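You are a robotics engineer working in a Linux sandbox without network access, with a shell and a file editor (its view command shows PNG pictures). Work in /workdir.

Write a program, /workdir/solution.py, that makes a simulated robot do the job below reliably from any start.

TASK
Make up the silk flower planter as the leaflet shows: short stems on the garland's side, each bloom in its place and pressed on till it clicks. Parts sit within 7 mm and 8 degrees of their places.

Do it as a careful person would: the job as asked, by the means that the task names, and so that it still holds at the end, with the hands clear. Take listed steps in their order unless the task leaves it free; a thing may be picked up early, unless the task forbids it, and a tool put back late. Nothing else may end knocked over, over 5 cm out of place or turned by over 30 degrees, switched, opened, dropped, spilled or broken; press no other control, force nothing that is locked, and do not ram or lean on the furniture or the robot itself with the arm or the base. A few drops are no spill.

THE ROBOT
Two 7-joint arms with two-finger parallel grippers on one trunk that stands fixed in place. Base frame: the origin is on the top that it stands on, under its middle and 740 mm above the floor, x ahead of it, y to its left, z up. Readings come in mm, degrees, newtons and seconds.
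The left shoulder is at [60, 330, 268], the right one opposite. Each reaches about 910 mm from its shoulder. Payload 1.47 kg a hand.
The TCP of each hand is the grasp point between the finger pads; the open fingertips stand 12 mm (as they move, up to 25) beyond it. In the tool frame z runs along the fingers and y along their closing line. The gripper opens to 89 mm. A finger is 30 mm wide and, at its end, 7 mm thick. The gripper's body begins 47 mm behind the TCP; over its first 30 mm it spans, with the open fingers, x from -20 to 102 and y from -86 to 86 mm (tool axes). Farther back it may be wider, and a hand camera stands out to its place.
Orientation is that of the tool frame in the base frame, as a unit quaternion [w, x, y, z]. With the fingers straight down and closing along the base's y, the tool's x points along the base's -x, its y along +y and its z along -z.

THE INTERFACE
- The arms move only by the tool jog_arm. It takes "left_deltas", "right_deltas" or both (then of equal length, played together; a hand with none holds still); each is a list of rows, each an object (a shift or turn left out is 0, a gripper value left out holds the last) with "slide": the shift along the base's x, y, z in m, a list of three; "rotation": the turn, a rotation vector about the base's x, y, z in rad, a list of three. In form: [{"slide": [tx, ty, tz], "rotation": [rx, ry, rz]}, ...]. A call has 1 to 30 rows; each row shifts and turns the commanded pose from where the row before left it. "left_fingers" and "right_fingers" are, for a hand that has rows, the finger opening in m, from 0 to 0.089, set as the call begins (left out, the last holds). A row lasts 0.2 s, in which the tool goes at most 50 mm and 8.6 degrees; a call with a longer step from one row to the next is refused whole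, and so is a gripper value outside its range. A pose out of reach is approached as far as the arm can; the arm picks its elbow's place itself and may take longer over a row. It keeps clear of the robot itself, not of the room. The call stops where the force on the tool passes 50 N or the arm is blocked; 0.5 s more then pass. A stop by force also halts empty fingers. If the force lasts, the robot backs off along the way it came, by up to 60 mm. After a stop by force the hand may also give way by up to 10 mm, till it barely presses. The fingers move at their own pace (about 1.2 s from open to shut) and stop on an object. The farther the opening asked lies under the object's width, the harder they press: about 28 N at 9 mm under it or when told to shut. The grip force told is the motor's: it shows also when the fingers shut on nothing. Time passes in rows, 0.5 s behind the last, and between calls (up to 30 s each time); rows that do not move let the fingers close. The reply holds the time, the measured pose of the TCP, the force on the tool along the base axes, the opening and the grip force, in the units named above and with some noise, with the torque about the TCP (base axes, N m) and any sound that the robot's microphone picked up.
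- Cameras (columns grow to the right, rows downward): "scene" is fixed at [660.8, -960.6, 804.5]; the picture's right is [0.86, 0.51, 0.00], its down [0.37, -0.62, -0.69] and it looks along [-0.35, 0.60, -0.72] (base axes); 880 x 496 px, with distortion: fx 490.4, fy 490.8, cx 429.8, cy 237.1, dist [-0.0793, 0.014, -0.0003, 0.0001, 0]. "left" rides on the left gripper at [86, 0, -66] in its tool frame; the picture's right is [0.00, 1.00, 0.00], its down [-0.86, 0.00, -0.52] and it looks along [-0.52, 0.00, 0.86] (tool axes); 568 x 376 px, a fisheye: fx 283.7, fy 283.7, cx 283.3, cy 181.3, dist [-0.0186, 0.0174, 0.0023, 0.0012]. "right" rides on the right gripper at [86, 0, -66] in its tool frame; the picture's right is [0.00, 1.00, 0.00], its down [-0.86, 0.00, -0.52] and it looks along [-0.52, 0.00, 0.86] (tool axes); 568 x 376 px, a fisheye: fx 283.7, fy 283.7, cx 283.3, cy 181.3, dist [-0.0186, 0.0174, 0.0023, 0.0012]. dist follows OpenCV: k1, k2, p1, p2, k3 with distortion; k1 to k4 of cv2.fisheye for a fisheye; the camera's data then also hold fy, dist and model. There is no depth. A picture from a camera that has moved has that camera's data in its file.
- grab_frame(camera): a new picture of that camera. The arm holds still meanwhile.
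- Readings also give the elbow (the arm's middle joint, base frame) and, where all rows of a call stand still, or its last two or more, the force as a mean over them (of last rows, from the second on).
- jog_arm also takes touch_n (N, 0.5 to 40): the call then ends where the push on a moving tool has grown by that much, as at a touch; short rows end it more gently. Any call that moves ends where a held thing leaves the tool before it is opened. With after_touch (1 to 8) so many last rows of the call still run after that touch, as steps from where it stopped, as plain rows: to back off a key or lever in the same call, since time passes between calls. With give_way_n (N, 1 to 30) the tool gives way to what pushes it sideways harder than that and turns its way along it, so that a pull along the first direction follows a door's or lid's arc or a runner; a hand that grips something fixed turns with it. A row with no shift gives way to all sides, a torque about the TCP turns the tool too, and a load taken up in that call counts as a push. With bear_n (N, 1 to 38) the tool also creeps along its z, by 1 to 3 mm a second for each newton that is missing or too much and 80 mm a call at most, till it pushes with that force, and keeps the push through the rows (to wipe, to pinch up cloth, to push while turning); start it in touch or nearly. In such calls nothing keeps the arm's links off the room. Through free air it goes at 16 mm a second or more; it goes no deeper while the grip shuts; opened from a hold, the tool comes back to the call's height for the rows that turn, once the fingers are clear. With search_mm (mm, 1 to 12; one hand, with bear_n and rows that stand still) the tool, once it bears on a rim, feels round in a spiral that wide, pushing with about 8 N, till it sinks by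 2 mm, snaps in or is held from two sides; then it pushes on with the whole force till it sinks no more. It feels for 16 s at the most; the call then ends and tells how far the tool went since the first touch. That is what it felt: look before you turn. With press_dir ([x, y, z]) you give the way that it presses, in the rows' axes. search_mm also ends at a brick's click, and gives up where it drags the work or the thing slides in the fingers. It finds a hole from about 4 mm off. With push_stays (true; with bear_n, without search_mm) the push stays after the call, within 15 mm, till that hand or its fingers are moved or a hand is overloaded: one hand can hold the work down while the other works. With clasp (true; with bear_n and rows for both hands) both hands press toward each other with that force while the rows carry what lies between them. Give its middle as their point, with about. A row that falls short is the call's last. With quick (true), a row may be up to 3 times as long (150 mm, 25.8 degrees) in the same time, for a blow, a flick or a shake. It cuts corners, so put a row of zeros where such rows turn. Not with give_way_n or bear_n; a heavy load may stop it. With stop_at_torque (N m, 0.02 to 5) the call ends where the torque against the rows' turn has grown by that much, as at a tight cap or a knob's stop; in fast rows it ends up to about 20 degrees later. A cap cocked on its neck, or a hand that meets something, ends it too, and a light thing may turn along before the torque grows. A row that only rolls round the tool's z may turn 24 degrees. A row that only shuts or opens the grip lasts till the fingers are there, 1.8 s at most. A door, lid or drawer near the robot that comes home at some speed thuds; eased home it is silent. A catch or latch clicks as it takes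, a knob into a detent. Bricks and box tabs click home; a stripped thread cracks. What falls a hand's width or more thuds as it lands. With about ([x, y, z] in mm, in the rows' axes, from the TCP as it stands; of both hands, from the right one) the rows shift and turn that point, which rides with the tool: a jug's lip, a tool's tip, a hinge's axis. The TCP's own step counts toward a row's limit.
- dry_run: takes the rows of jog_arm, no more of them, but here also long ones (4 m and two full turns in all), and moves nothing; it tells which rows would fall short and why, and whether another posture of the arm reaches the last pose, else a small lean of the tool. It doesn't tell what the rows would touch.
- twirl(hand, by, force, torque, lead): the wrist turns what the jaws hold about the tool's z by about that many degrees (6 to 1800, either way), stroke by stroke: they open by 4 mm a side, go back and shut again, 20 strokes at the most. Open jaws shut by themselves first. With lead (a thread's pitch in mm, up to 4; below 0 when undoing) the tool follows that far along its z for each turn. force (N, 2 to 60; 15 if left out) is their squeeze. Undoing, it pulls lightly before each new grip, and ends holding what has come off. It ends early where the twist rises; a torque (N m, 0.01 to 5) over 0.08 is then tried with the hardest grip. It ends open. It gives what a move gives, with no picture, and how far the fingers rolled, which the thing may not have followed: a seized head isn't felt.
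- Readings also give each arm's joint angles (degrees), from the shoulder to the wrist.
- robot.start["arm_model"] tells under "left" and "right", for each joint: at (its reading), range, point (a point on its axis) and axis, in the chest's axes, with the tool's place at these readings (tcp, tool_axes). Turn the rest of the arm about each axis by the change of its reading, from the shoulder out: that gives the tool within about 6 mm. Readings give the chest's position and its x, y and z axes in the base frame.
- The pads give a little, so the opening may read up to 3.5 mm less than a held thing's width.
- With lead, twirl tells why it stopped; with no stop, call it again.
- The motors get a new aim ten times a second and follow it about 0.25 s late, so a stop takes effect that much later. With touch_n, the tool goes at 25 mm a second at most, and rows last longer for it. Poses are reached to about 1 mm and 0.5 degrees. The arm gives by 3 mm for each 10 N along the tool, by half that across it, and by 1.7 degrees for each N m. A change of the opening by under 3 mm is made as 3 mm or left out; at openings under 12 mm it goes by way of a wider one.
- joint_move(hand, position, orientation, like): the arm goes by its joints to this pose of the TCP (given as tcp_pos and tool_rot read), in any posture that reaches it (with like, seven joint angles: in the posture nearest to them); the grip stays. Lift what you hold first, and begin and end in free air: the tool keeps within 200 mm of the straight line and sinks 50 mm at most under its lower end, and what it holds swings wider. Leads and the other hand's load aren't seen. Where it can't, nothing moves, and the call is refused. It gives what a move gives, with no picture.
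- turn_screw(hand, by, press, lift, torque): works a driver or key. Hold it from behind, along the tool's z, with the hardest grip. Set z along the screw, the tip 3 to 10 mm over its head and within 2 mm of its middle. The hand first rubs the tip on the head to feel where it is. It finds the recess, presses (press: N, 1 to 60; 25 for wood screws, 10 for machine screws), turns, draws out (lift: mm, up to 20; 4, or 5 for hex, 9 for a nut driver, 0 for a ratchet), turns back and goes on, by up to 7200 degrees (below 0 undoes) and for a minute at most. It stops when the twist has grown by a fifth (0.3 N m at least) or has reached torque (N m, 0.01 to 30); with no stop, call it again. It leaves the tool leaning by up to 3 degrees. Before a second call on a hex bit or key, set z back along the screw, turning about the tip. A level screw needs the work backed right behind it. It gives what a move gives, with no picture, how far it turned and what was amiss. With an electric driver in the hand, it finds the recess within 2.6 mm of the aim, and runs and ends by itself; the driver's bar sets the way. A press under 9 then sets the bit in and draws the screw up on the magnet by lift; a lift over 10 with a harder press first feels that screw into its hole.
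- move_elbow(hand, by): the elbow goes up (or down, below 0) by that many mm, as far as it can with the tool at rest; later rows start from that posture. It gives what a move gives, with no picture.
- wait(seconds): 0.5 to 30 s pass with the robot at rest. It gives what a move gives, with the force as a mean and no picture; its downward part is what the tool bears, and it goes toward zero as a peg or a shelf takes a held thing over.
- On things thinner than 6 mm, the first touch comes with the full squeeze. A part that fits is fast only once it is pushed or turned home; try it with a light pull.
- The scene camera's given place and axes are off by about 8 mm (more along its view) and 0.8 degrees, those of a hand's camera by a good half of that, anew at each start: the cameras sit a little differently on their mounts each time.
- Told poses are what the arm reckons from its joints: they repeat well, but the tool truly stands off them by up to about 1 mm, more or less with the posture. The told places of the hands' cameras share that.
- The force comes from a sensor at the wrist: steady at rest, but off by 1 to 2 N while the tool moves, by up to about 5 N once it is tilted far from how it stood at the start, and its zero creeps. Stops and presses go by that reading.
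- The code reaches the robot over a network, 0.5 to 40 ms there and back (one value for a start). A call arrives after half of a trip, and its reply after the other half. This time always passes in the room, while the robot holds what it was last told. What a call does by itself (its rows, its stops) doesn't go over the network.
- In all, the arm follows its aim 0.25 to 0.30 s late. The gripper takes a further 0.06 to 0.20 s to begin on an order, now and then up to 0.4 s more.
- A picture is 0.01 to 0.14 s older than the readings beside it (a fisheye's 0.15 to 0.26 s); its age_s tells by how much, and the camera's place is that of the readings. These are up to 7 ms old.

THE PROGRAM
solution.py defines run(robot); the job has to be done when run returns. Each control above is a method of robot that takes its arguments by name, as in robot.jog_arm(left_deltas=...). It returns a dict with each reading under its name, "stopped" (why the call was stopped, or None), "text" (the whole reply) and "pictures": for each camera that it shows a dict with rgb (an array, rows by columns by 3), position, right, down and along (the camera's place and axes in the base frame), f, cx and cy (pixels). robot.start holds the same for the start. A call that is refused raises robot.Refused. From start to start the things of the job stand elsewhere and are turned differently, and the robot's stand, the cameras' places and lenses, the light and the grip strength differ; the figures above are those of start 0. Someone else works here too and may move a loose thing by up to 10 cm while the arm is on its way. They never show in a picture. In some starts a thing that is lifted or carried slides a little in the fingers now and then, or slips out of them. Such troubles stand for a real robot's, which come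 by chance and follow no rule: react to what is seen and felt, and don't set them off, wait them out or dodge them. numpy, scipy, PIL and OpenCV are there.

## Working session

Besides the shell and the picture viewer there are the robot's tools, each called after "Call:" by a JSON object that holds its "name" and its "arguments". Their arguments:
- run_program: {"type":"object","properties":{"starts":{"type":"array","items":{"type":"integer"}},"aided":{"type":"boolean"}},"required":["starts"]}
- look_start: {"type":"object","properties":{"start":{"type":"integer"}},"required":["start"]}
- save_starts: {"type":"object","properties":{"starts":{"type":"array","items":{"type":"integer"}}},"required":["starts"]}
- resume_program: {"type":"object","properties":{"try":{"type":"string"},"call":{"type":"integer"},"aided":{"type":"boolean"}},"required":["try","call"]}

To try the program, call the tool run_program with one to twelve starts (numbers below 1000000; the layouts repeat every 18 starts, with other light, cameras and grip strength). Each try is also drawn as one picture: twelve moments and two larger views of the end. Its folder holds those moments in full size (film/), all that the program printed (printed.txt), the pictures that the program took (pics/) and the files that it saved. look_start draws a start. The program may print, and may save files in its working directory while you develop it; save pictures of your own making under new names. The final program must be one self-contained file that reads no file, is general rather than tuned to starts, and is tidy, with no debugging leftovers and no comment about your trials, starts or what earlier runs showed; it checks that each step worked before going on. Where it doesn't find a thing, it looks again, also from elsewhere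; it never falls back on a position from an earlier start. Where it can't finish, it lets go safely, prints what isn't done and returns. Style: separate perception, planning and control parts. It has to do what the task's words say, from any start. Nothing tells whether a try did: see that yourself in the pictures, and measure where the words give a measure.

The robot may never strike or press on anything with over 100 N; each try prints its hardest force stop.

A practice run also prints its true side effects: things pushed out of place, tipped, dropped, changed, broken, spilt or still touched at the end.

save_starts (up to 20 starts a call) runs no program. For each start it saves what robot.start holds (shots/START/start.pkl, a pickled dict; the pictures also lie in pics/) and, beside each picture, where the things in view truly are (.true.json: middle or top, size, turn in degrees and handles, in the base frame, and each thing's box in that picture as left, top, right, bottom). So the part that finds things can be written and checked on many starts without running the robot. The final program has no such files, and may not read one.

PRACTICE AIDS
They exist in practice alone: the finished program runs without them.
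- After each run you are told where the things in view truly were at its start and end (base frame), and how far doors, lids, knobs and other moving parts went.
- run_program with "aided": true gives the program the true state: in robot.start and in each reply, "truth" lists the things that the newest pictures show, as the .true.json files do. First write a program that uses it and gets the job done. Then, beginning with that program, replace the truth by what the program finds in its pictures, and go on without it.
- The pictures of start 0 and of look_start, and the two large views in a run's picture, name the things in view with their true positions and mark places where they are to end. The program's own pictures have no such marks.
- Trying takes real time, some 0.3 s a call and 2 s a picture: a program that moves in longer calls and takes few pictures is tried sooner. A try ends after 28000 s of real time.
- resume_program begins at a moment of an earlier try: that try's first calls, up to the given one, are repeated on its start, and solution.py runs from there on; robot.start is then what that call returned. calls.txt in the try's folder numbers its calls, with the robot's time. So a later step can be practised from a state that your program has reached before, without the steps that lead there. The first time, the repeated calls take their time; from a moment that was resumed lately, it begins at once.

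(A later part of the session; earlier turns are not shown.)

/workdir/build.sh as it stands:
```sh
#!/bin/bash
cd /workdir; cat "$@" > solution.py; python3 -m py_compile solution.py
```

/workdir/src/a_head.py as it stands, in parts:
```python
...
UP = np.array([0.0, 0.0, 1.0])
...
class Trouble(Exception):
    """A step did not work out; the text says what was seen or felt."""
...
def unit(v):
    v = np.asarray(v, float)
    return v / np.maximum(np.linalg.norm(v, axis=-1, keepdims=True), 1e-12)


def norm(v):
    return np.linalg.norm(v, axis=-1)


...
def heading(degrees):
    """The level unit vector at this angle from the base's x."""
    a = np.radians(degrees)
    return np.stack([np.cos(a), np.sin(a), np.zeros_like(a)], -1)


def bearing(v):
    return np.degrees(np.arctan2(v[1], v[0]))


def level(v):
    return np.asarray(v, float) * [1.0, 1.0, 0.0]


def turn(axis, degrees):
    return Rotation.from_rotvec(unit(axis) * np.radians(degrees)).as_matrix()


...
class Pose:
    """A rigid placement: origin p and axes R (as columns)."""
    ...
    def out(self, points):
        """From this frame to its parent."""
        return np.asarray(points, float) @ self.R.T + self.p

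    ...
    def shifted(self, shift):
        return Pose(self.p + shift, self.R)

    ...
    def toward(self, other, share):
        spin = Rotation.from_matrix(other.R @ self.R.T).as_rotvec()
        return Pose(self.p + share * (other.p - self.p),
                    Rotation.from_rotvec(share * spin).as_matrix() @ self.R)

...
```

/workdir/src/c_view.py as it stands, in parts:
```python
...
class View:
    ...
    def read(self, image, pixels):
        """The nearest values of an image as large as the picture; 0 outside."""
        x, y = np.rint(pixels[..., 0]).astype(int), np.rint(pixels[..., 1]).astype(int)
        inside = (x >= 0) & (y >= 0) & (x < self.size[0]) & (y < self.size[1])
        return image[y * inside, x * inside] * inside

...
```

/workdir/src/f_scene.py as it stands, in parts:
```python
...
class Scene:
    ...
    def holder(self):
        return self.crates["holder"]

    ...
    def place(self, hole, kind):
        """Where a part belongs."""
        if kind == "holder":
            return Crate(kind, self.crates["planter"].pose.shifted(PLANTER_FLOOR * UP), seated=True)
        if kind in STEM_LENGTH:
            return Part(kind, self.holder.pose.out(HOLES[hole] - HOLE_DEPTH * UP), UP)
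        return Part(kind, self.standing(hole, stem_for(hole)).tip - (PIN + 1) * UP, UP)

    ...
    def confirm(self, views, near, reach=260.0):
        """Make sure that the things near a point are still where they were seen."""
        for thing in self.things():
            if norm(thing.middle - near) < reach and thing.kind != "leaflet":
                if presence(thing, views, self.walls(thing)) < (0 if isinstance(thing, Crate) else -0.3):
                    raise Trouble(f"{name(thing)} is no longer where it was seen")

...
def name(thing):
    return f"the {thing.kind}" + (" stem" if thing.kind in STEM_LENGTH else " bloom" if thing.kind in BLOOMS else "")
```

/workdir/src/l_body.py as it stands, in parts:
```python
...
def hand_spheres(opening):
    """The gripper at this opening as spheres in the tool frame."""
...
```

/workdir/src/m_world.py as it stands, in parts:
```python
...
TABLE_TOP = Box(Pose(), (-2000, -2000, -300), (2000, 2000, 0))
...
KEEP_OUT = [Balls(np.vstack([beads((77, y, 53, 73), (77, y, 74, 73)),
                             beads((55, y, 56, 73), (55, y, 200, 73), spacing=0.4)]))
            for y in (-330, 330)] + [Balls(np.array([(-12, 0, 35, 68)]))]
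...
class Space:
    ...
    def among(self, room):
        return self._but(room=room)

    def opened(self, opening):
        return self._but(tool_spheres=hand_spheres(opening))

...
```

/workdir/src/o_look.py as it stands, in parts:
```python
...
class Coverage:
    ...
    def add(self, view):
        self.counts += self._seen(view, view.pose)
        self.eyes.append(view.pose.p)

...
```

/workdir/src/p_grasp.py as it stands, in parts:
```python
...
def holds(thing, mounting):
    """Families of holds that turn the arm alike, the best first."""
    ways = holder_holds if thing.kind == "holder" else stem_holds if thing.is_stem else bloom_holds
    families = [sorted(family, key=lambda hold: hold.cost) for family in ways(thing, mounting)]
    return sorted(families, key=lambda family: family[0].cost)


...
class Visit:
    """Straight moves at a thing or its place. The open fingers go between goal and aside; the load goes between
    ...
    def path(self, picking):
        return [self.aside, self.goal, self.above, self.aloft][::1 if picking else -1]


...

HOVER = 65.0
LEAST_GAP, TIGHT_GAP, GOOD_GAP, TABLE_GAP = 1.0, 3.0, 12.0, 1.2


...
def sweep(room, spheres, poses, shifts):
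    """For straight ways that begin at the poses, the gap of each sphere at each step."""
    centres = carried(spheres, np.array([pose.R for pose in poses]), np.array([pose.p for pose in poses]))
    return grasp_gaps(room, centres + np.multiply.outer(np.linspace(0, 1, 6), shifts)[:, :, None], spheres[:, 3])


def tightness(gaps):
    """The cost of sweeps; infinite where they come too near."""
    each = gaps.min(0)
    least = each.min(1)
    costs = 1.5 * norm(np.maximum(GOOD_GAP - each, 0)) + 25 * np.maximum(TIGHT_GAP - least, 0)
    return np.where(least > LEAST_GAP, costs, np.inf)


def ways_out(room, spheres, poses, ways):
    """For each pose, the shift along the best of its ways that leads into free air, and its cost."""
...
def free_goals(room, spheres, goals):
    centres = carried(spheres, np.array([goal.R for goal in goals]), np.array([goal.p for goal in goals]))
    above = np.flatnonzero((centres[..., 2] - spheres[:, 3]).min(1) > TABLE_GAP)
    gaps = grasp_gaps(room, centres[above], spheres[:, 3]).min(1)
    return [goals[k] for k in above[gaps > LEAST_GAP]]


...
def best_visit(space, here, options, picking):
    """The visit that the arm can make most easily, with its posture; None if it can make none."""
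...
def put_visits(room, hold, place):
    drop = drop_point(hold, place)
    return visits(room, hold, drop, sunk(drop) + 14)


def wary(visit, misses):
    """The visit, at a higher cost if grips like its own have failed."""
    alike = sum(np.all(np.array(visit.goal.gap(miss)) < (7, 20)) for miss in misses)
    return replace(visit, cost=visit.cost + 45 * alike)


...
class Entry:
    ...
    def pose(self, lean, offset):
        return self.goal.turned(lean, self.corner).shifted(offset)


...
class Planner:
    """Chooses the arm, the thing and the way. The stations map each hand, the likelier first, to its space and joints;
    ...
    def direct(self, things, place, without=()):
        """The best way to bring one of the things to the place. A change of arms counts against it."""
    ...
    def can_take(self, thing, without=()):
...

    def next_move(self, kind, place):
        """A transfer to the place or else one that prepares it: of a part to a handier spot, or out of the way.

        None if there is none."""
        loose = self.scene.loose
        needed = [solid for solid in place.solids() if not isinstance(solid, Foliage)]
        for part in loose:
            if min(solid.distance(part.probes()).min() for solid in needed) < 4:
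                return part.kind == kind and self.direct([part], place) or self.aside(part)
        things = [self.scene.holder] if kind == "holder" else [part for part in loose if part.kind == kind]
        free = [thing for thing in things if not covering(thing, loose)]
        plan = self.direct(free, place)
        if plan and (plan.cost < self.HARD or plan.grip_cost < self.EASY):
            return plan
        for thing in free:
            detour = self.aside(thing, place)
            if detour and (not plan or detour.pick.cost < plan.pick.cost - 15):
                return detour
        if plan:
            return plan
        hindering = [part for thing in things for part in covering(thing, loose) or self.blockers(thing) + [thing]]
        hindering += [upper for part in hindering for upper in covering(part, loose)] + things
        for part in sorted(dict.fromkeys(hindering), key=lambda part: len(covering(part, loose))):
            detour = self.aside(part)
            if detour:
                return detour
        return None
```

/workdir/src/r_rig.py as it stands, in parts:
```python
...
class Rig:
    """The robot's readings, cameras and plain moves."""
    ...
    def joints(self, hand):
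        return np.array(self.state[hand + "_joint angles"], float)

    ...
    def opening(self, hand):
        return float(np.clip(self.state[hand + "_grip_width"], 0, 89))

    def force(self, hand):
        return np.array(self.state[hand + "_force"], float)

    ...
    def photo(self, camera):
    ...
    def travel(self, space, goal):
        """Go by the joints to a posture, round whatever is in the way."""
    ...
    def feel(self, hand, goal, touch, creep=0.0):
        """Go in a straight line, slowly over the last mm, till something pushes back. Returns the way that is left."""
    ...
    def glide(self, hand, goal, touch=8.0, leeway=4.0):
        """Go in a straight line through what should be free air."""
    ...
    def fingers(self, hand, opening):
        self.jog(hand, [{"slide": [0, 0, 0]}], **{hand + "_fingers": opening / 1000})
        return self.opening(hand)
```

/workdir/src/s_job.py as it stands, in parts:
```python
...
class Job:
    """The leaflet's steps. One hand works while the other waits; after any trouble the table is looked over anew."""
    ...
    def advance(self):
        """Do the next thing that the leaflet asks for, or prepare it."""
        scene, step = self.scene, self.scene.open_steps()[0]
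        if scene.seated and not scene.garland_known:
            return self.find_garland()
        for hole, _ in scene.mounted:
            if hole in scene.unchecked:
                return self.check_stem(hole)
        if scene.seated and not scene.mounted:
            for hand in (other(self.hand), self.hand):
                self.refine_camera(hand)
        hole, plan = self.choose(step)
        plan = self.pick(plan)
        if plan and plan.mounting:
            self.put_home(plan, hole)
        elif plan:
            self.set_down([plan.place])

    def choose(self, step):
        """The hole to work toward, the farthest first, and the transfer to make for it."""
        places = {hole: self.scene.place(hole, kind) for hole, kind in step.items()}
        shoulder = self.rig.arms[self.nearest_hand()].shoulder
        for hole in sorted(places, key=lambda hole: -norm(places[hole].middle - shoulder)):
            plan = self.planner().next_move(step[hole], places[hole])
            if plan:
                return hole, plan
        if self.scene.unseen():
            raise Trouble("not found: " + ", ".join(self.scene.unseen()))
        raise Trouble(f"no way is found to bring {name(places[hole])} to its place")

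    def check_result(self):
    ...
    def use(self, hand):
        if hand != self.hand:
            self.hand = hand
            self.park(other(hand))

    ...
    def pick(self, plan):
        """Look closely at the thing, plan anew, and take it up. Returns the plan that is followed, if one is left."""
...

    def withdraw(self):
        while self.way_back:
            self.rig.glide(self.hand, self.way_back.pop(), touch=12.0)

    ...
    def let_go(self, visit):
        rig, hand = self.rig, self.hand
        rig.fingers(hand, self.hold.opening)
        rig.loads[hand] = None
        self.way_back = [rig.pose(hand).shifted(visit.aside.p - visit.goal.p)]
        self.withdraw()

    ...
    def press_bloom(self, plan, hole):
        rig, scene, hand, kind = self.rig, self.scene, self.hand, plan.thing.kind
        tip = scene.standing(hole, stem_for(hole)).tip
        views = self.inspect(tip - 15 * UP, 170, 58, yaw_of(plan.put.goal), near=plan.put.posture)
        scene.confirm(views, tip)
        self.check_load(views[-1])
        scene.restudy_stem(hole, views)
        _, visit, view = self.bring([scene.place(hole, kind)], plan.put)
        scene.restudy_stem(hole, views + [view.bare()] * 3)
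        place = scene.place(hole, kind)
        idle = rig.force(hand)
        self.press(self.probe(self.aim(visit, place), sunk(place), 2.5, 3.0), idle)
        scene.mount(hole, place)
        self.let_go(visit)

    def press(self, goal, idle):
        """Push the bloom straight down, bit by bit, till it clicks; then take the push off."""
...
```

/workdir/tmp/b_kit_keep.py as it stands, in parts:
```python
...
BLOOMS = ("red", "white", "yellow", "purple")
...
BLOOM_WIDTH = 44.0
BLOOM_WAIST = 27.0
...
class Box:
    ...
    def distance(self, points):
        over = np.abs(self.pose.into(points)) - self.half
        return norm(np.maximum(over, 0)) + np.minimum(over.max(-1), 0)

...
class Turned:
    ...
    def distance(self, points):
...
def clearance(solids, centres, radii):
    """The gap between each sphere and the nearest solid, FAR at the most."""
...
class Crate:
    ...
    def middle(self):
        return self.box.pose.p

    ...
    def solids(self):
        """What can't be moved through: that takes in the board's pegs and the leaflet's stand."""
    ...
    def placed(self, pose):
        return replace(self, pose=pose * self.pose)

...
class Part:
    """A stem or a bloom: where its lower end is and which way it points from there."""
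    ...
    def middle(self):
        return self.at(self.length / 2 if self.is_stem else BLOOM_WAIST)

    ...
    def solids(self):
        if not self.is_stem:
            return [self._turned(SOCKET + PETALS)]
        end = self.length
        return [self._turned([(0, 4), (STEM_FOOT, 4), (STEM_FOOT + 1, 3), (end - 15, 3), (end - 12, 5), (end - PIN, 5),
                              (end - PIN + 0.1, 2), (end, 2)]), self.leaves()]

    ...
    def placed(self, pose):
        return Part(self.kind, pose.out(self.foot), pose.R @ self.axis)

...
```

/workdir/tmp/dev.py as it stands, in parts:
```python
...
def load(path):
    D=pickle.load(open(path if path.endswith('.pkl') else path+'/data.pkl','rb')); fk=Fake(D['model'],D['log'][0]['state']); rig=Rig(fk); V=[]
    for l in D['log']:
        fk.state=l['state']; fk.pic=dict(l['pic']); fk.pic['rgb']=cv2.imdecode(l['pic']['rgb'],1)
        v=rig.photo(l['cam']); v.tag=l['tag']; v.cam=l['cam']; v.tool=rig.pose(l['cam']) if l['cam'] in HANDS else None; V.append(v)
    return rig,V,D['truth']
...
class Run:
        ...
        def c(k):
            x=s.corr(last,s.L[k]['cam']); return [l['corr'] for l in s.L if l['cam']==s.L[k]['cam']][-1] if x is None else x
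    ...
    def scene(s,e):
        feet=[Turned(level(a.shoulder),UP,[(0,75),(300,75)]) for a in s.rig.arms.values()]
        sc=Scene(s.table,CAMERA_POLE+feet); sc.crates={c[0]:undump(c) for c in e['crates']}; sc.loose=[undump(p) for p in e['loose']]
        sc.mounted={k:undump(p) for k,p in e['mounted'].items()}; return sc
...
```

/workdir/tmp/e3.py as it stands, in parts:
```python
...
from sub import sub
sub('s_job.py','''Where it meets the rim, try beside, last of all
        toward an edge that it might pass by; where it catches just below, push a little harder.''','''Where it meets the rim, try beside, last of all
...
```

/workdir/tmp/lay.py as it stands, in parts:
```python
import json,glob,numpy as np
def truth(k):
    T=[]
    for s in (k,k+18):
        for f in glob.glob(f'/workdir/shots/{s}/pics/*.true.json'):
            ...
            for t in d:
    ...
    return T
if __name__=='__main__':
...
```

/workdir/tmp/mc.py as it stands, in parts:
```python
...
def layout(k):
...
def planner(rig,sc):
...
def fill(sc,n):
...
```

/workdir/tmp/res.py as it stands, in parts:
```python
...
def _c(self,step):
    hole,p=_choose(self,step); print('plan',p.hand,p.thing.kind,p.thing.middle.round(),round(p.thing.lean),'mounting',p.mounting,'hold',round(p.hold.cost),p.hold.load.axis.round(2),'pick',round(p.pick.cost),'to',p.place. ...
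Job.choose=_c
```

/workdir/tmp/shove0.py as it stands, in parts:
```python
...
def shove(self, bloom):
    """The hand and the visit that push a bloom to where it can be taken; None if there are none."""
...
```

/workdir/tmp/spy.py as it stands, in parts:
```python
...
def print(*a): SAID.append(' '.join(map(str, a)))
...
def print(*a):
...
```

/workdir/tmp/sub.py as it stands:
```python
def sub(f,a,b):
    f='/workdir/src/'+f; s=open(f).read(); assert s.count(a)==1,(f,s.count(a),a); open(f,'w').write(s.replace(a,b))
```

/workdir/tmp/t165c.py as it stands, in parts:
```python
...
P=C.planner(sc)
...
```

```bash
cd /workdir && cat > tmp/mc7.py <<'EOF'
exec(open('/workdir/tmp/mc.py').read().split("if __name__=='__main__':\n    which")[0])
if not hasattr(Planner,'shove'): exec(open('/workdir/tmp/shove0.py').read())
part=int(sys.argv[1]); L={}
bad=[c for c in pickle.load(open('/workdir/tmp/mc_bloom.pkl','rb')) if not c[-1]]
st=Counter()
_sv=shove_visits
def shove_visits(*a):
    r=_sv(*a); st['ways']+=1; st['geo']+=bool(r); return r
_ct=Planner.can_take
def ct(s,t,w=()):
    st['arm']+=bool(w); return _ct(s,t,w)
Planner.can_take=ct
for i,(k,n,kind,foot,axis,ok) in enumerate(bad):
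    if i%2!=part: continue
    if k not in L: L[k]=layout(k)
    rig,sc,T=L[k]; hole,_=fill(sc,n); p=Part(kind,foot,axis); sc.loose=[p]; P=planner(rig,sc); t=time.time()
    if P.can_take(p) or P.direct([p],sc.place(hole,kind)): continue
    st.clear(); r=P.shove(p)
    near={c:round(float(min(s.distance(p.middle[None])[0] for s in sc.crates[c].solids()))) for c in sc.crates if c!='holder'}
    near['foot']=round(min(norm(level(p.middle-s)) for s in rig.shoulders)); near['pole']=round(norm(level(p.middle)-[-12,0,0]))
    print(i,k,p.middle.round(),round(p.lean),{a:b for a,b in near.items() if b<130},dict(st),r and (r[0],round(r[1].cost),(r[1].above.p-r[1].goal.p).round()[:2]),round(time.time()-t),flush=True)
EOF
export OMP_NUM_THREADS=1 OPENBLAS_NUM_THREADS=1; (timeout 560 python tmp/mc7.py 0 > tmp/mc7_0.txt 2>&1 &); timeout 560 python tmp/mc7.py 1 > tmp/mc7_1.txt 2>&1; while pgrep -f mc7.py >/dev/null; do sleep 2; done; cat tmp/mc7_?.txt | sort -n | cut -c1-190
```

```text
1 1 [ 307. -316.   13.] 180 {'planter': 21} {'ways': 27, 'geo': 0} None 16
3 1 [ 191. -194.   13.] 180 {'planter': 20, 'block': 30} {'ways': 23, 'geo': 0} None 9
4 1 [ 271. -280.   20.] 52 {'planter': 22} {'ways': 25, 'geo': 0} None 17
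6 2 [ 153. -334.   27.] 0 {'planter': 93, 'foot': 93} {'ways': 20, 'geo': 0} None 4
8 3 [14. 70. 20.] 52 {'board': 49, 'pole': 74} {'ways': 22, 'geo': 0} None 5
12 4 [55. 28. 13.] 180 {'pole': 72} {'ways': 30, 'geo': 0} None 4
14 5 [123. 379.  20.] 52 {'foot': 80} {'ways': 18, 'geo': 0} None 3
15 5 [132. 269.  13.] 180 {'planter': 109, 'board': 78, 'foot': 94} {'ways': 17, 'geo': 0} None 4
20 7 [139. 309.  20.] 52 {'foot': 81} {'ways': 29, 'geo': 0} None 5
24 9 [ 142. -317.   20.] 52 {'planter': 99, 'foot': 83} {'ways': 21, 'geo': 0} None 5
31 12 [ 51. 244.  20.] 52 {'foot': 86} {'ways': 27, 'geo': 0} None 4
32 12 [104. 252.  20.] 52 {'foot': 89} {'ways': 26, 'geo': 0} None 7
33 12 [ 24. 257.  13.] 180 {'foot': 82} {'ways': 21, 'geo': 0} None 4
36 13 [ 304. -149.   20.] 52 {'planter': 26, 'block': 20} {'ways': 15, 'geo': 0} None 4
41 15 [61.  9. 13.] 180 {'pole': 73} {'ways': 30, 'geo': 0} None 5
42 15 [225. 240.  13.] 180 {'planter': 29} {'ways': 22, 'geo': 0} None 9
46 16 [220. 234.  13.] 180 {'planter': 21} {'ways': 22, 'geo': 0} None 8
47 16 [134. 293.  13.] 180 {'planter': 124, 'foot': 83} {'ways': 28, 'geo': 0} None 4
```

```bash
cd /workdir && cat > tmp/shove0.py <<'EOF'
SHOVE_OPENING = 12.0


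def shove_visits(room, bloom, way):
    """Visits at which the fingertips come down behind a bloom and push it along the table, from goal to above."""
    spheres, goals, forward = hand_spheres(SHOVE_OPENING), [], unit(way)
    for slant, yaw in itertools.product((15, 30, 45, 60), range(0, 360, 30)):
        axes = turn(UP, bearing(way) + yaw) @ turn((0, 1, 0), 180 + slant)
        centres = spheres[:, :3] @ axes.T
        lift = 4 - (centres[:, 2] - spheres[:, 3]).min()
        tips = level(centres[centres[:, 2] + lift < BLOOM_WAIST])
        behind = ((tips - tips.mean(0)) @ forward).max() + BLOOM_WIDTH / 2 + 8
        start = Pose(level(bloom.middle) - tips.mean(0) - behind * forward + lift * UP, axes)
        if axes[:, 2] @ forward > -0.3:
            goals += [start.shifted(aside * np.cross(UP, forward)) for aside in (0, -12, 12)]
    room = room + KEEP_OUT
    goals = free_goals(room + bloom.solids(), spheres, goals)
    if not goals:
        return []
    ends, back = [goal.shifted(way) for goal in goals], -np.array([goal.R[:, 2] for goal in goals])
    asides, down_costs = ways_out(room + bloom.solids(), spheres, goals, [back, UP])
    alofts, up_costs = ways_out(room, spheres, ends, [back, UP])
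    costs = down_costs + up_costs + tightness(sweep(room, spheres, goals, np.tile(way, (len(goals), 1))))
    return [Visit(goal, goal.shifted(aside), end, end.shifted(aloft), cost + 20 * abs(goal.R[:, 1] @ forward))
            for goal, aside, end, aloft, cost in zip(goals, asides, ends, alofts, costs) if np.isfinite(cost)]


def shove(self, bloom):
    """The hand and the visit that push a bloom to where it can be taken; None if there are none."""
    room, yaw = self.scene.room([bloom]), bearing(self.scene.holder.pose.R[:, 0])
    ways = np.multiply.outer((60, 100, 140), heading(yaw + np.arange(0, 360, 15))).reshape(-1, 3)
    tracks = bloom.middle + np.multiply.outer(np.linspace(0, 1, 12), ways)
    gaps = clearance(room + self.scene.fixtures, tracks, BLOOM_WIDTH / 2)
    free = (gaps.min(0) > min(gaps[0, 0] - 3, 3)) & self.scene.table.holds(tracks[-1], 70)
    for k in sorted(np.flatnonzero(free), key=lambda k: 0.1 * norm(ways[k]) - gaps[-1, k]):
        options = shove_visits(room, bloom, ways[k])
        for hand, (space, here) in self.stations.items():
            visit = best_visit(space.opened(SHOVE_OPENING).among(room + [TABLE_TOP]), here, options, picking=True)
            if visit and self.can_take(bloom.placed(Pose(0.8 * ways[k])), [bloom]):
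                return hand, visit
    return None
Planner.shove=shove
EOF
export OMP_NUM_THREADS=1 OPENBLAS_NUM_THREADS=1; (timeout 560 python tmp/mc7.py 0 > tmp/mc7_0.txt 2>&1 &); timeout 560 python tmp/mc7.py 1 > tmp/mc7_1.txt 2>&1; while pgrep -f "python.*mc7.py" >/dev/null; do sleep 2; done; cat tmp/mc7_?.txt | sort -n | cut -c1-190
```

```text
1 1 [ 307. -316.   13.] 180 {'planter': 21} {'ways': 36, 'geo': 3, 'arm': 1} ('right', 41, array([-42.,  43.])) 5
3 1 [ 191. -194.   13.] 180 {'planter': 20, 'block': 30} {'ways': 35, 'geo': 6} None 3
4 1 [ 271. -280.   20.] 52 {'planter': 22} {'ways': 31, 'geo': 1, 'arm': 1} ('right', 44, array([-42.,  43.])) 5
6 2 [ 153. -334.   27.] 0 {'planter': 93, 'foot': 93} {'ways': 31, 'geo': 0} None 1
8 3 [14. 70. 20.] 52 {'board': 49, 'pole': 74} {'ways': 29, 'geo': 3} None 3
12 4 [55. 28. 13.] 180 {'pole': 72} {'ways': 42, 'geo': 8} None 4
14 5 [123. 379.  20.] 52 {'foot': 80} {'ways': 24, 'geo': 0} None 1
15 5 [132. 269.  13.] 180 {'planter': 109, 'board': 78, 'foot': 94} {'ways': 29, 'geo': 3, 'arm': 2} None 7
20 7 [139. 309.  20.] 52 {'foot': 81} {'ways': 42, 'geo': 0} None 2
24 9 [ 142. -317.   20.] 52 {'planter': 99, 'foot': 83} {'ways': 31, 'geo': 0} None 2
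31 12 [ 51. 244.  20.] 52 {'foot': 86} {'ways': 32, 'geo': 5, 'arm': 1} ('left', 109, array([ 57., -19.])) 4
32 12 [104. 252.  20.] 52 {'foot': 89} {'ways': 29, 'geo': 6, 'arm': 1} ('left', 138, array([59., 12.])) 6
33 12 [ 24. 257.  13.] 180 {'foot': 82} {'ways': 27, 'geo': 0} None 2
36 13 [ 304. -149.   20.] 52 {'planter': 26, 'block': 20} {'ways': 21, 'geo': 0} None 2
41 15 [61.  9. 13.] 180 {'pole': 73} {'ways': 42, 'geo': 12} None 5
42 15 [225. 240.  13.] 180 {'planter': 29} {'ways': 25, 'geo': 6, 'arm': 1} ('right', 57, array([28., 53.])) 5
46 16 [220. 234.  13.] 180 {'planter': 21} {'ways': 25, 'geo': 6, 'arm': 1} ('left', 46, array([-42., -42.])) 4
47 16 [134. 293.  13.] 180 {'planter': 124, 'foot': 83} {'ways': 39, 'geo': 0} None 1
```

```bash
cd /workdir && python - <<'EOF'
exec(open('/workdir/tmp/sub.py').read())
sub('p_grasp.py','''def wary(visit, misses):''','''def shove_visits(room, bloom, way):
    """Visits at which the nearly shut fingers come down behind a bloom and go on along the table by the way."""
    spheres, goals, forward = hand_spheres(SHOVE_OPENING), [], unit(way)
    for slant, yaw in itertools.product((15, 30, 45, 60), range(0, 360, 30)):
        axes = turn(UP, bearing(way) + yaw) @ turn((0, 1, 0), 180 + slant)
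        centres = spheres[:, :3] @ axes.T
        lift = 4 - (centres[:, 2] - spheres[:, 3]).min()
        tips = level(centres[centres[:, 2] + lift < BLOOM_WAIST])
        behind = ((tips - tips.mean(0)) @ forward).max() + BLOOM_WIDTH / 2 + 8
        start = Pose(level(bloom.middle) - tips.mean(0) - behind * forward + lift * UP, axes)
        if axes[:, 2] @ forward > -0.3:
            goals += [start.shifted(offset * np.cross(UP, forward)) for offset in (0, -12, 12)]
    goals = free_goals(room + KEEP_OUT + bloom.solids(), spheres, goals)
    if not goals:
        return []
    back = -np.array([goal.R[:, 2] for goal in goals])
    asides, costs = ways_out(room + KEEP_OUT + bloom.solids(), spheres, goals, [back, UP])
    costs += tightness(sweep(room + KEEP_OUT, spheres, goals, np.tile(way, (len(goals), 1))))
    return [Visit(goal, goal.shifted(aside), *[goal.shifted(way)] * 2, cost + 20 * abs(goal.R[:, 1] @ forward))
            for goal, aside, cost in zip(goals, asides, costs) if np.isfinite(cost)]


def wary(visit, misses):''')
sub('p_grasp.py','''HOVER = 65.0
''','''HOVER = 65.0
SHOVE_OPENING = 12.0
''')
sub('p_grasp.py','''    def next_move(self, kind, place):''','''    def shove(self, bloom):
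        """The hand and the visit that push a bloom to where it can be taken; None if there are none."""
        room, yaw = self.scene.room([bloom]), bearing(self.scene.holder.pose.R[:, 0])
        ways = np.multiply.outer((60, 100, 140), heading(yaw + np.arange(0, 360, 15))).reshape(-1, 3)
        tracks = bloom.middle + np.multiply.outer(np.linspace(0, 1, 12), ways)
        gaps = clearance(room + self.scene.fixtures, tracks, BLOOM_WIDTH / 2)
        free = (gaps.min(0) > np.minimum(gaps[0] - 3, 3)) & self.scene.table.holds(tracks[-1], 70)
        for k in sorted(np.flatnonzero(free), key=lambda k: 0.1 * norm(ways[k]) - gaps[-1, k]):
            options = shove_visits(room, bloom, ways[k])
            for hand, (space, here) in self.stations.items():
                visit = best_visit(space.opened(SHOVE_OPENING).among(room + [TABLE_TOP]), here, options, picking=True)
                if visit and self.can_take(bloom.placed(Pose(0.8 * ways[k])), [bloom]):
                    return hand, visit
        return None

    def next_move(self, kind, place):''')
sub('s_job.py','''        hole, plan = self.choose(step)
        plan = self.pick(plan)
''','''        hole, plan = self.choose(step)
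        if plan is None:
            return self.dislodge(step)
        plan = self.pick(plan)
''')
sub('s_job.py','''and the transfer to make for it."""''','''and the transfer to make for it, if there is any."""''')
sub('s_job.py','''        raise Trouble(f"no way is found to bring {name(places[hole])} to its place")
''','''        return None, None

    def dislodge(self, step):
        """Push a bloom that the step needs out of a corner in which it can't be gripped."""
        for bloom in self.scene.loose:
            shove = bloom.kind in BLOOMS and bloom.kind in step.values() and self.planner().shove(bloom)
            if shove:
                self.push(bloom, *shove)
                raise Trouble(f"{name(bloom)} could not be gripped where it lay, and has been pushed")
        raise Trouble("no way is found to mount: " + ", ".join(step.values()))
''')
sub('s_job.py','''    def withdraw(self):''','''    def push(self, bloom, hand, visit):
        rig = self.rig
        self.use(hand)
        rig.fingers(hand, SHOVE_OPENING)
        rig.travel(self.space(), visit.posture)
        self.scene.confirm([rig.photo(hand)], bloom.middle)
        self.way_back = [visit.aside]
        rig.glide(hand, visit.goal, touch=5.0)
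        self.way_back.append(visit.goal)
        rig.feel(hand, visit.above, 4.0)
        self.withdraw()

    def withdraw(self):''')
EOF
sed -i "s/hole,p=_choose(self,step); print/hole,p=_choose(self,step); p and print/" tmp/res.py; cat >> tmp/res.py <<'EOF'
_push=Job.push
def _p(self,bloom,hand,visit):
    print('push',hand,bloom.middle.round(),round(bloom.lean),(visit.above.p-visit.goal.p).round(),visit.goal.R[:,2].round(2),round(visit.cost),self.rig.state['time_s']); _push(self,bloom,hand,visit)
Job.push=_p
EOF
./build.sh src/*.py tmp/res.py; awk 'length>120' src/*.py | head; export OMP_NUM_THREADS=1; cat > tmp/t165f.py <<'EOF'
exec(open('/workdir/tmp/t165c.py').read().split("for slant in (180")[0])
t=time.time(); r=P.shove(b); print(r and (r[0],round(r[1].cost),(r[1].above.p-r[1].goal.p).round(),r[1].goal.R[:,2]),round(time.time()-t))
EOF
python tmp/t165f.py
```

```text
70
[-1145.29  -254.68] [287.9  584.42]
[] 10 [('yellow', array([172.39, 299.78,  13.  ]), 180), ('yellow', array([415.8 , 360.82, 167.81]), 0)]
('left', 49, array([ -1., -60.,   0.]), array([-0.45, -0.74, -0.5 ])) 1
```

Call:
{"name": "resume_program", "arguments": {"try": "060_start165", "call": 601}}

```text
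start 165: the program ran to its end; ended at 1433 s after 283 calls; force stops 0; side effects: none; picture: runs/063_start165/film.png
truly, at the start (base frame, mm): garland planter middle [352.0, 277.0, 26.0], turned -136.0 degrees; stem holder middle [417.0, 191.0, 31.0], turned -135.0 degrees; short stem middle [723.0, 430.0, 12.0], turned -51.0 degrees; long stem middle [734.0, 297.0, 8.0], turned -93.0 degrees; short stem middle [577.0, 343.0, 12.0], turned -163.0 degrees; long stem middle [381.0, 486.0, 11.0], turned -19.0 degrees; short stem middle [447.0, 540.0, 12.0], turned 22.0 degrees; long stem middle [259.0, 384.0, 11.0], turned 8.0 degrees; silk bloom middle [169.0, 182.0, 20.0], turned -69.0 degrees; silk bloom middle [272.0, -26.0, 20.0], turned 175.0 degrees; silk bloom middle [301.0, 65.0, 20.0], turned -59.0 degrees; silk bloom middle [42.0, 109.0, 20.0], turned -81.0 degrees; silk bloom middle [462.0, 115.0, 20.0], turned 135.0 degrees; silk bloom middle [183.0, -90.0, 20.0], turned 159.0 degrees; planter leaflet middle [598.0, 35.0, 133.0], turned -137.0 degrees; bloom board middle [166.0, 67.0, 12.0], turned -135.0 degrees
truly, at the end (base frame, mm): garland planter middle [352.0, 277.0, 26.0], turned -136.0 degrees; stem holder middle [351.0, 277.0, 39.0], turned -136.0 degrees; short stem middle [295.0, 241.0, 87.0], turned -99.0 degrees; long stem middle [289.0, 196.0, 115.0], turned 82.0 degrees; short stem middle [415.0, 357.0, 87.0], turned -99.0 degrees; long stem middle [404.0, 311.0, 115.0], turned 171.0 degrees; short stem middle [356.0, 298.0, 87.0], turned -79.0 degrees; long stem middle [344.0, 255.0, 114.0], turned 142.0 degrees; silk bloom middle [296.0, 247.0, 160.0], turned 13.0 degrees; silk bloom middle [291.0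, 190.0, 215.0], turned -147.0 degrees; silk bloom middle [355.0, 302.0, 160.0], turned 76.0 degrees; silk bloom middle [348.0, 254.0, 215.0], turned -84.0 degrees; silk bloom middle [415.0, 361.0, 160.0], turned -163.0 degrees; silk bloom middle [409.0, 313.0, 215.0], turned -131.0 degrees
push left [173. 299.  13.] 180 [ -1. -60.   0.] [-0.36 -0.61 -0.71] 48 968.8
Trouble: the yellow bloom could not be gripped where it lay, and has been pushed.
push left [172. 294.  13.] 180 [ -1. -60.   0.] [-0.36 -0.61 -0.71] 52 1063.5
Trouble: the yellow bloom could not be gripped where it lay, and has been pushed.
plan right yellow [170. 286.  13.] 180 mounting False hold 108 [0.26 0.   0.97] pick 24 to [ 280. -121.   13.] 180 1160.2
plan right yellow [ 280. -121.   13.] 180 mounting False hold 17 [-0.9   0.    0.44] pick 23 to [ 216. -121.   20.] 52 1276.0
plan left yellow [ 216. -121.   20.] 52 mounting True hold 17 [-0.6  0.  -0.8] pick 13 to [296. 245. 166.] 0 1328.4
The planter is made up.
```

```bash
cd /workdir && awk '$2>960 && $2<1000' runs/063_start165/calls.txt; ls runs/063_start165/pics | grep png | tr '\n' ' ' | cut -c1-900; cat >> tmp/res.py <<'EOF'
_feel=Rig.feel
def _f(self,hand,goal,touch,creep=0.0):
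    a=self.pose(hand).p; r=_feel(self,hand,goal,touch,creep)
    if self.opening(hand)<16: print('   feel',a.round(),'->',self.pose(hand).p.round(),'goal',goal.p.round(),'short',round(r,1),self.state['stopped'],self.force(hand).round(1),self.opening(hand))
    return r
Rig.feel=_f
Job.MOST_MOVES=1
EOF
./build.sh src/*.py tmp/res.py
```

```text
634 960.5 s joint_move
635 961.5 s wait
636 961.5 s grab_frame
637 964.0 s joint_move
638 966.3 s joint_move
639 967.8 s joint_move
640 968.8 s wait
641 968.8 s grab_frame
642 992.8 s jog_arm
643 995.8 s joint_move
644 998.8 s joint_move
645 999.8 s wait
646 999.8 s grab_frame
655_left.png 657_scene.png 661_left.png 664_left.png 667_left.png 671_left.png 674_left.png 678_left.png 682_left.png 686_left.png 690_left.png 695_left.png 701_left.png 707_scene.png 712_left.png 716_left.png 719_left.png 722_left.png 726_left.png 730_left.png 734_left.png 738_left.png 742_left.png 745_left.png 752_left.png 758_scene.png 763_left.png 767_left.png 770_left.png 773_left.png 777_left.png 781_left.png 786_left.png 791_left.png 796_left.png 799_left.png 806_right.png 810_right.png 813_right.png 816_right.png 819_right.png 823_right.png 828_right.png 832_right.png 837_right.png 848_right.png 857_right.png 860_right.png 865_right.png 875_right.png 884_left.png 888_left.png 892_left.png 896_left.png 900_left.png 910_left.png 916_left.png 922_left.png 938_left.png 942_left.png 
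```

Call:
{"name": "resume_program", "arguments": {"try": "060_start165", "call": 601}}

```text
start 165: the program ran to its end; ended at 1025 s after 53 calls; force stops 0; side effects: none; picture: runs/064_start165/film.png
truly, at the start (base frame, mm): garland planter middle [352.0, 277.0, 26.0], turned -136.0 degrees; stem holder middle [417.0, 191.0, 31.0], turned -135.0 degrees; short stem middle [723.0, 430.0, 12.0], turned -51.0 degrees; long stem middle [734.0, 297.0, 8.0], turned -93.0 degrees; short stem middle [577.0, 343.0, 12.0], turned -163.0 degrees; long stem middle [381.0, 486.0, 11.0], turned -19.0 degrees; short stem middle [447.0, 540.0, 12.0], turned 22.0 degrees; long stem middle [259.0, 384.0, 11.0], turned 8.0 degrees; silk bloom middle [169.0, 182.0, 20.0], turned -69.0 degrees; silk bloom middle [272.0, -26.0, 20.0], turned 175.0 degrees; silk bloom middle [301.0, 65.0, 20.0], turned -59.0 degrees; silk bloom middle [42.0, 109.0, 20.0], turned -81.0 degrees; silk bloom middle [462.0, 115.0, 20.0], turned 135.0 degrees; silk bloom middle [183.0, -90.0, 20.0], turned 159.0 degrees; planter leaflet middle [598.0, 35.0, 133.0], turned -137.0 degrees; bloom board middle [166.0, 67.0, 12.0], turned -135.0 degrees
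truly, at the end (base frame, mm): garland planter middle [352.0, 277.0, 26.0], turned -136.0 degrees; stem holder middle [351.0, 277.0, 39.0], turned -136.0 degrees; short stem middle [294.0, 240.0, 87.0], turned -99.0 degrees; long stem middle [289.0, 196.0, 115.0], turned 82.0 degrees; short stem middle [415.0, 357.0, 87.0], turned -99.0 degrees; long stem middle [404.0, 311.0, 115.0], turned 171.0 degrees; short stem middle [356.0, 298.0, 87.0], turned -79.0 degrees; long stem middle [343.0, 255.0, 114.0], turned 144.0 degrees; silk bloom middle [172.0, 290.0, 20.0], turned 67.0 degrees; silk bloom middle [291.0, 190.0, 215.0], turned -147.0 degrees; silk bloom middle [356.0, 302.0, 160.0], turned 76.0 degrees; silk bloom middle [345.0, 254.0, 215.0], turned -81.0 degrees; silk bloom middle [415.0, 361.0, 160.0], turned -163.0 degrees; silk bloom middle [409.0, 313.0, 215.0], turned -131.0 degrees
push left [172. 300.  13.] 180 [ -1. -60.   0.] [-0.36 -0.61 -0.71] 52 971.2
   feel [214. 399.  78.] -> [189. 360.  33.] goal [190. 360.  32.] short -0.1 None [-0.3 -0.6  0.6] 11.5
   feel [189. 360.  33.] -> [190. 333.  33.] goal [189. 300.  32.] short 33.6 stopped in row 2 (left hand): the force on the tool changed by as much as was asked; the commanded pose now lies on the row's line, as far along as the tool got [-0.2 -0.7  0.8] 11.5
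   feel [190. 333.  33.] -> [189. 360.  32.] goal [190. 360.  32.] short 0.1 None [ 0.  -0.3  0.8] 11.5
   feel [189. 360.  32.] -> [214. 400.  79.] goal [213. 399.  78.] short -0.6 None [-0.3 -0.5  0.7] 11.5
Trouble: the yellow bloom could not be gripped where it lay, and has been pushed.
Not done: yellow.
```

```bash
cd /workdir && cp tmp/res.py tmp/res_base.py && cat >> tmp/res.py <<'EOF'
def _f2(self,hand,goal,touch,creep=0.0):
    if touch==4.0 and self.opening(hand)<16:
        a=self.pose(hand); self.photo(hand)
        for k in range(1,7):
            r=_f(self,hand,a.toward(goal,k/6),12.0); self.photo(hand)
            print('      torque',self.state[hand+'_torque'])
        return r
    return _f(self,hand,goal,touch,creep)
Rig.feel=_f2
EOF
./build.sh src/*.py tmp/res.py
```

```text
(no output)
```

Call:
{"name": "resume_program", "arguments": {"try": "060_start165", "call": 601}}

```text
start 165: the program ran to its end; ended at 1030 s after 70 calls; force stops 0; side effects: none; picture: runs/065_start165/film.png
truly, at the start (base frame, mm): garland planter middle [352.0, 277.0, 26.0], turned -136.0 degrees; stem holder middle [417.0, 191.0, 31.0], turned -135.0 degrees; short stem middle [723.0, 430.0, 12.0], turned -51.0 degrees; long stem middle [734.0, 297.0, 8.0], turned -93.0 degrees; short stem middle [577.0, 343.0, 12.0], turned -163.0 degrees; long stem middle [381.0, 486.0, 11.0], turned -19.0 degrees; short stem middle [447.0, 540.0, 12.0], turned 22.0 degrees; long stem middle [259.0, 384.0, 11.0], turned 8.0 degrees; silk bloom middle [169.0, 182.0, 20.0], turned -69.0 degrees; silk bloom middle [272.0, -26.0, 20.0], turned 175.0 degrees; silk bloom middle [301.0, 65.0, 20.0], turned -59.0 degrees; silk bloom middle [42.0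, 109.0, 20.0], turned -81.0 degrees; silk bloom middle [462.0, 115.0, 20.0], turned 135.0 degrees; silk bloom middle [183.0, -90.0, 20.0], turned 159.0 degrees; planter leaflet middle [598.0, 35.0, 133.0], turned -137.0 degrees; bloom board middle [166.0, 67.0, 12.0], turned -135.0 degrees
truly, at the end (base frame, mm): 
push left [172. 299.  13.] 180 [ -1. -60.   0.] [-0.36 -0.61 -0.71] 49 968.9
   feel [214. 399.  78.] -> [190. 359.  33.] goal [190. 360.  32.] short -0.0 None [ 0.  -0.4  0.6] 11.5
   feel [190. 359.  33.] -> [188. 349.  33.] goal [189. 349.  33.] short -0.3 None [-0.6 -0.2  0.7] 11.5
      torque [0.14, -0.02, 0.0]
   feel [188. 349.  33.] -> [190. 340.  33.] goal [189. 339.  33.] short 0.4 None [-0.1  0.   1.9] 11.5
      torque [0.13, -0.03, 0.0]
   feel [190. 340.  33.] -> [189. 330.  33.] goal [189. 329.  33.] short 0.5 None [0.1 1.1 3.7] 11.5
      torque [0.07, 0.03, -0.04]
   feel [189. 330.  33.] -> [189. 320.  34.] goal [189. 319.  33.] short 0.2 None [0.5 1.7 5.2] 12.0
      torque [0.06, -0.04, 0.02]
   feel [189. 320.  34.] -> [190. 311.  33.] goal [189. 310.  32.] short 1.5 None [1.3 3.8 8.7] 12.3
      torque [-0.01, 0.04, -0.01]
   feel [190. 310.  33.] -> [189. 301.  33.] goal [189. 300.  32.] short 1.6 None [ 1.1  6.1 13.2] 12.9
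      torque [-0.06, 0.08, -0.03]
   feel [189. 301.  33.] -> [188. 356.  30.] goal [190. 360.  32.] short 3.0 None [-0.1 -0.6  0.8] 11.5
   feel [188. 356.  30.] -> [189. 360.  33.] goal [190. 360.  32.] short -0.3 None [-0.1 -0.6  0.5] 11.5
   feel [189. 360.  33.] -> [214. 399.  78.] goal [213. 399.  78.] short -0.1 None [-0.1 -0.5  0.9] 11.5
Trouble: the yellow bloom could not be gripped where it lay, and has been pushed.
Not done: yellow.
```

```bash
cd /workdir && python - <<'EOF'
import cv2,glob,os,numpy as np
fs=sorted(glob.glob('/workdir/runs/065_start165/pics/*.png'),key=lambda f:int(os.path.basename(f).split('_')[0]))[-8:]
ims=[]
for f in fs:
    im=cv2.imread(f); im=np.clip(im*1.4,0,255).astype(np.uint8)[60:330,130:440]; im=cv2.resize(im,None,fx=1.2,fy=1.2); cv2.putText(im,os.path.basename(f),(5,20),0,0.6,(0,255,255),2); ims.append(im)
cv2.imwrite('/workdir/tmp/a.png',np.vstack([np.hstack(ims[:4]),np.hstack(ims[4:])]))
EOF
```

```text
(no output)
```

View /workdir/tmp/a.png

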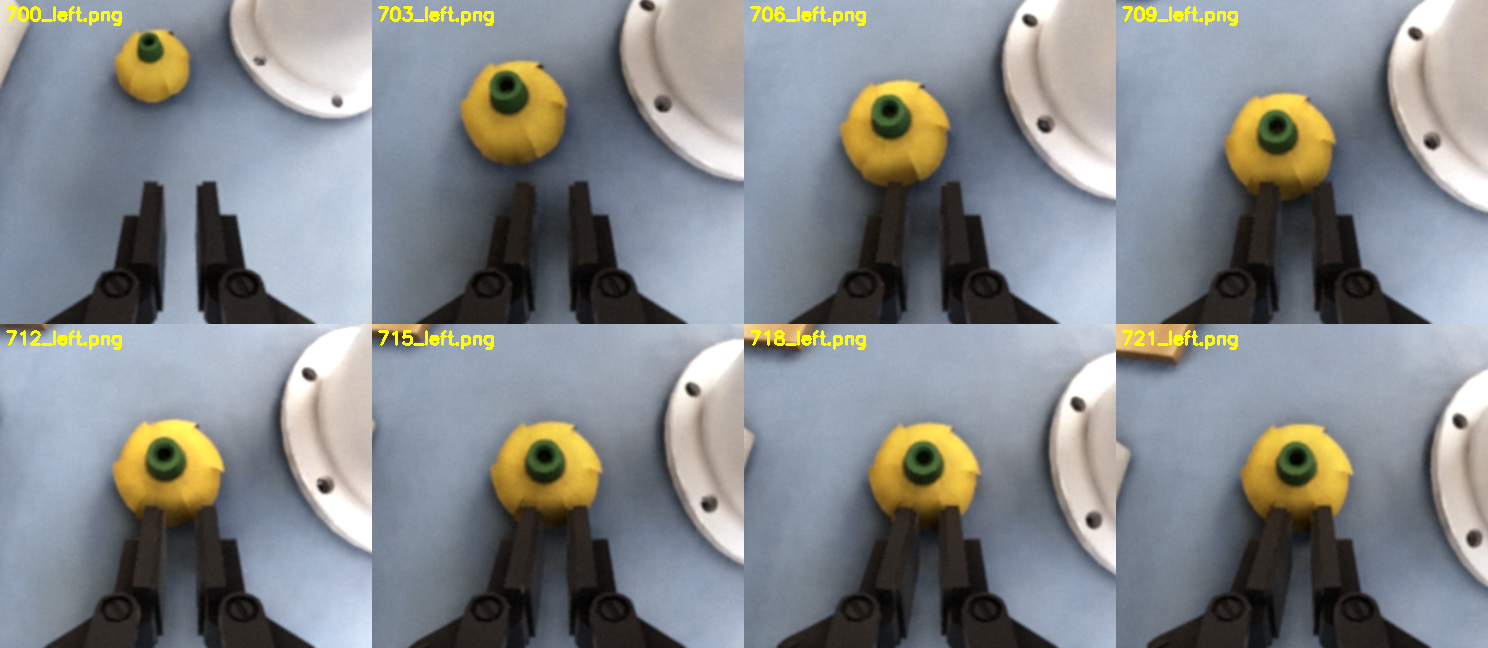

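```bash
cd /workdir && python - <<'EOF'
exec(open('/workdir/tmp/sub.py').read())
sub('s_job.py','''    def push(self, bloom, hand, visit):
        rig = self.rig
''','''    def push(self, bloom, hand, visit):
        """Push in light strokes, as the fingers may wedge the bloom against the table; stop where a force lasts."""
        rig = self.rig
''')
sub('s_job.py','''        rig.feel(hand, visit.above, 4.0)
        self.withdraw()
''','''        idle = rig.force(hand)
        for _ in range(15):
            if rig.feel(hand, visit.above, 4.0) < 3 or norm(rig.force(hand) - idle) > 5:
                break
        self.withdraw()
''')
EOF
cp tmp/res_base.py tmp/res.py; sed -i 's/^Job.MOST_MOVES=1//' tmp/res.py; sed -i "s/self.state\['stopped'\],/bool(self.state['stopped']),/" tmp/res.py; ./build.sh src/*.py tmp/res.py
```

```text
(no output)
```

Call:
{"name": "resume_program", "arguments": {"try": "060_start165", "call": 601}}

```text
start 165: the program ran to its end; ended at 1285 s after 213 calls; force stops 0; side effects: none; picture: runs/066_start165/film.png
truly, at the start (base frame, mm): garland planter middle [352.0, 277.0, 26.0], turned -136.0 degrees; stem holder middle [417.0, 191.0, 31.0], turned -135.0 degrees; short stem middle [723.0, 430.0, 12.0], turned -51.0 degrees; long stem middle [734.0, 297.0, 8.0], turned -93.0 degrees; short stem middle [577.0, 343.0, 12.0], turned -163.0 degrees; long stem middle [381.0, 486.0, 11.0], turned -19.0 degrees; short stem middle [447.0, 540.0, 12.0], turned 22.0 degrees; long stem middle [259.0, 384.0, 11.0], turned 8.0 degrees; silk bloom middle [169.0, 182.0, 20.0], turned -69.0 degrees; silk bloom middle [272.0, -26.0, 20.0], turned 175.0 degrees; silk bloom middle [301.0, 65.0, 20.0], turned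 -59.0 degrees; silk bloom middle [42.0, 109.0, 20.0], turned -81.0 degrees; silk bloom middle [462.0, 115.0, 20.0], turned 135.0 degrees; silk bloom middle [183.0, -90.0, 20.0], turned 159.0 degrees; planter leaflet middle [598.0, 35.0, 133.0], turned -137.0 degrees; bloom board middle [166.0, 67.0, 12.0], turned -135.0 degrees
truly, at the end (base frame, mm): garland planter middle [352.0, 277.0, 26.0], turned -136.0 degrees; stem holder middle [351.0, 277.0, 39.0], turned -136.0 degrees; short stem middle [294.0, 239.0, 87.0], turned -99.0 degrees; long stem middle [289.0, 196.0, 115.0], turned 82.0 degrees; short stem middle [415.0, 357.0, 87.0], turned -99.0 degrees; long stem middle [404.0, 311.0, 115.0], turned 171.0 degrees; short stem middle [356.0, 298.0, 87.0], turned -79.0 degrees; long stem middle [343.0, 255.0, 114.0], turned 144.0 degrees; silk bloom middle [295.0, 244.0, 160.0], turned -50.0 degrees; silk bloom middle [291.0, 190.0, 215.0], turned -147.0 degrees; silk bloom middle [355.0, 302.0, 160.0], turned 76.0 degrees; silk bloom middle [345.0, 254.0, 215.0], turned -81.0 degrees; silk bloom middle [415.0, 361.0, 160.0], turned -163.0 degrees; silk bloom middle [409.0, 313.0, 215.0], turned -131.0 degrees
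push left [172. 299.  13.] 180 [ -1. -60.   0.] [-0.36 -0.61 -0.71] 48 967.5
   feel [214. 399.  78.] -> [190. 360.  32.] goal [190. 359.  32.] short 0.3 False [ 0.  -0.6  0.9] 11.5
   feel [190. 360.  32.] -> [190. 327.  33.] goal [189. 299.  32.] short 27.9 True [ 0.  -0.6  0.8] 11.5
   feel [190. 327.  33.] -> [189. 326.  32.] goal [189. 299.  32.] short 26.0 True [-0.1 -0.7  0.7] 11.5
   feel [189. 326.  32.] -> [190. 314.  33.] goal [189. 299.  32.] short 14.5 True [-0.3 -0.6  0.6] 11.5
   feel [190. 314.  33.] -> [188. 307.  33.] goal [189. 299.  32.] short 7.4 True [-0.2 -0.8  0.8] 11.5
   feel [188. 307.  33.] -> [188. 304.  32.] goal [189. 299.  32.] short 4.3 True [-0.3 -0.5  0.7] 11.5
   feel [188. 304.  32.] -> [189. 300.  32.] goal [189. 299.  32.] short 0.0 True [-0.2 -0.6  0.7] 11.5
   feel [189. 300.  32.] -> [190. 360.  32.] goal [190. 359.  32.] short -0.5 False [-0.3 -0.6  0.6] 11.5
   feel [190. 360.  32.] -> [213. 398.  79.] goal [213. 399.  78.] short 0.2 False [-0.3 -0.6  0.7] 11.5
Trouble: the yellow bloom could not be gripped where it lay, and has been pushed.
plan right yellow [165. 262.  13.] 180 mounting False hold 12 [0.63 0.   0.78] pick 60 to [ 279. -122.   20.] 52 1072.3
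plan left yellow [ 279. -122.   20.] 52 mounting True hold 17 [-0.6  0.  -0.8] pick 13 to [296. 245. 166.] 0 1183.2
The planter is made up.
```

```bash
cd /workdir && python - <<'EOF'
exec(open('/workdir/tmp/sub.py').read())
sub('p_grasp.py','self.can_take(bloom.placed(Pose(0.8 * ways[k])), [bloom])','self.can_take(bloom.placed(Pose(ways[k] - 20 * unit(ways[k]))), [bloom])')
EOF
cat > tmp/dropper.py <<'EOF'

_choose=Job.choose
def _c(self,step):
    hole,p=_choose(self,step)
    if p and p.thing.kind in BLOOMS and (not p.mounting or p.thing.lean>5): print('plan',p.hand,p.thing.kind,p.thing.middle.round(),round(p.thing.lean),'wall',round(min(s.distance(p.thing.middle[None])[0] for s in self.scene.crates['planter'].solids())),'mount',p.mounting,'hold',round(p.hold.cost),'pick',round(p.pick.cost),'to',p.place.middle.round(),round(p.place.lean),self.rig.state['time_s'])
    return hole,p
Job.choose=_c
_push=Job.push
def _p(self,bloom,hand,visit):
    print('push',hand,bloom.middle.round(),round(bloom.lean),(visit.above.p-visit.goal.p).round(),visit.goal.R[:,2].round(2),round(visit.cost),self.rig.state['time_s']); _push(self,bloom,hand,visit)
Job.push=_p
_pb=Job.press_bloom
_dropped=set(); _rng=np.random.default_rng()
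def _b(self,plan,hole):
    if hole in (3,2,0,4) and hole not in _dropped:
        _dropped.add(hole); rig,hand,sc=self.rig,self.hand,self.scene
        for _ in range(30):
            spot=sc.holder.pose.out((_rng.uniform(-130,130),_rng.choice([-1,1])*_rng.uniform(58,68),_rng.uniform(70,110)))
            place=Part(plan.thing.kind,spot,turn(heading(_rng.uniform(0,360)),_rng.uniform(0,44))@UP)
            v=best_visit(self.space(),rig.joints(hand),put_visits(sc.room(),self.hold,place),picking=False)
            if v:
                rig.travel(self.space(),v.posture); rig.glide(hand,v.above); rig.glide(hand,v.goal); self.let_go(v)
                raise Trouble('DROPPED %s at %s'%(place.kind,spot.round()))
    _pb(self,plan,hole)
Job.press_bloom=_b
Job.MOST_TROUBLES=19; Job.MOST_MOVES=75
EOF
./build.sh src/*.py tmp/dropper.py
```

```text
(no output)
```

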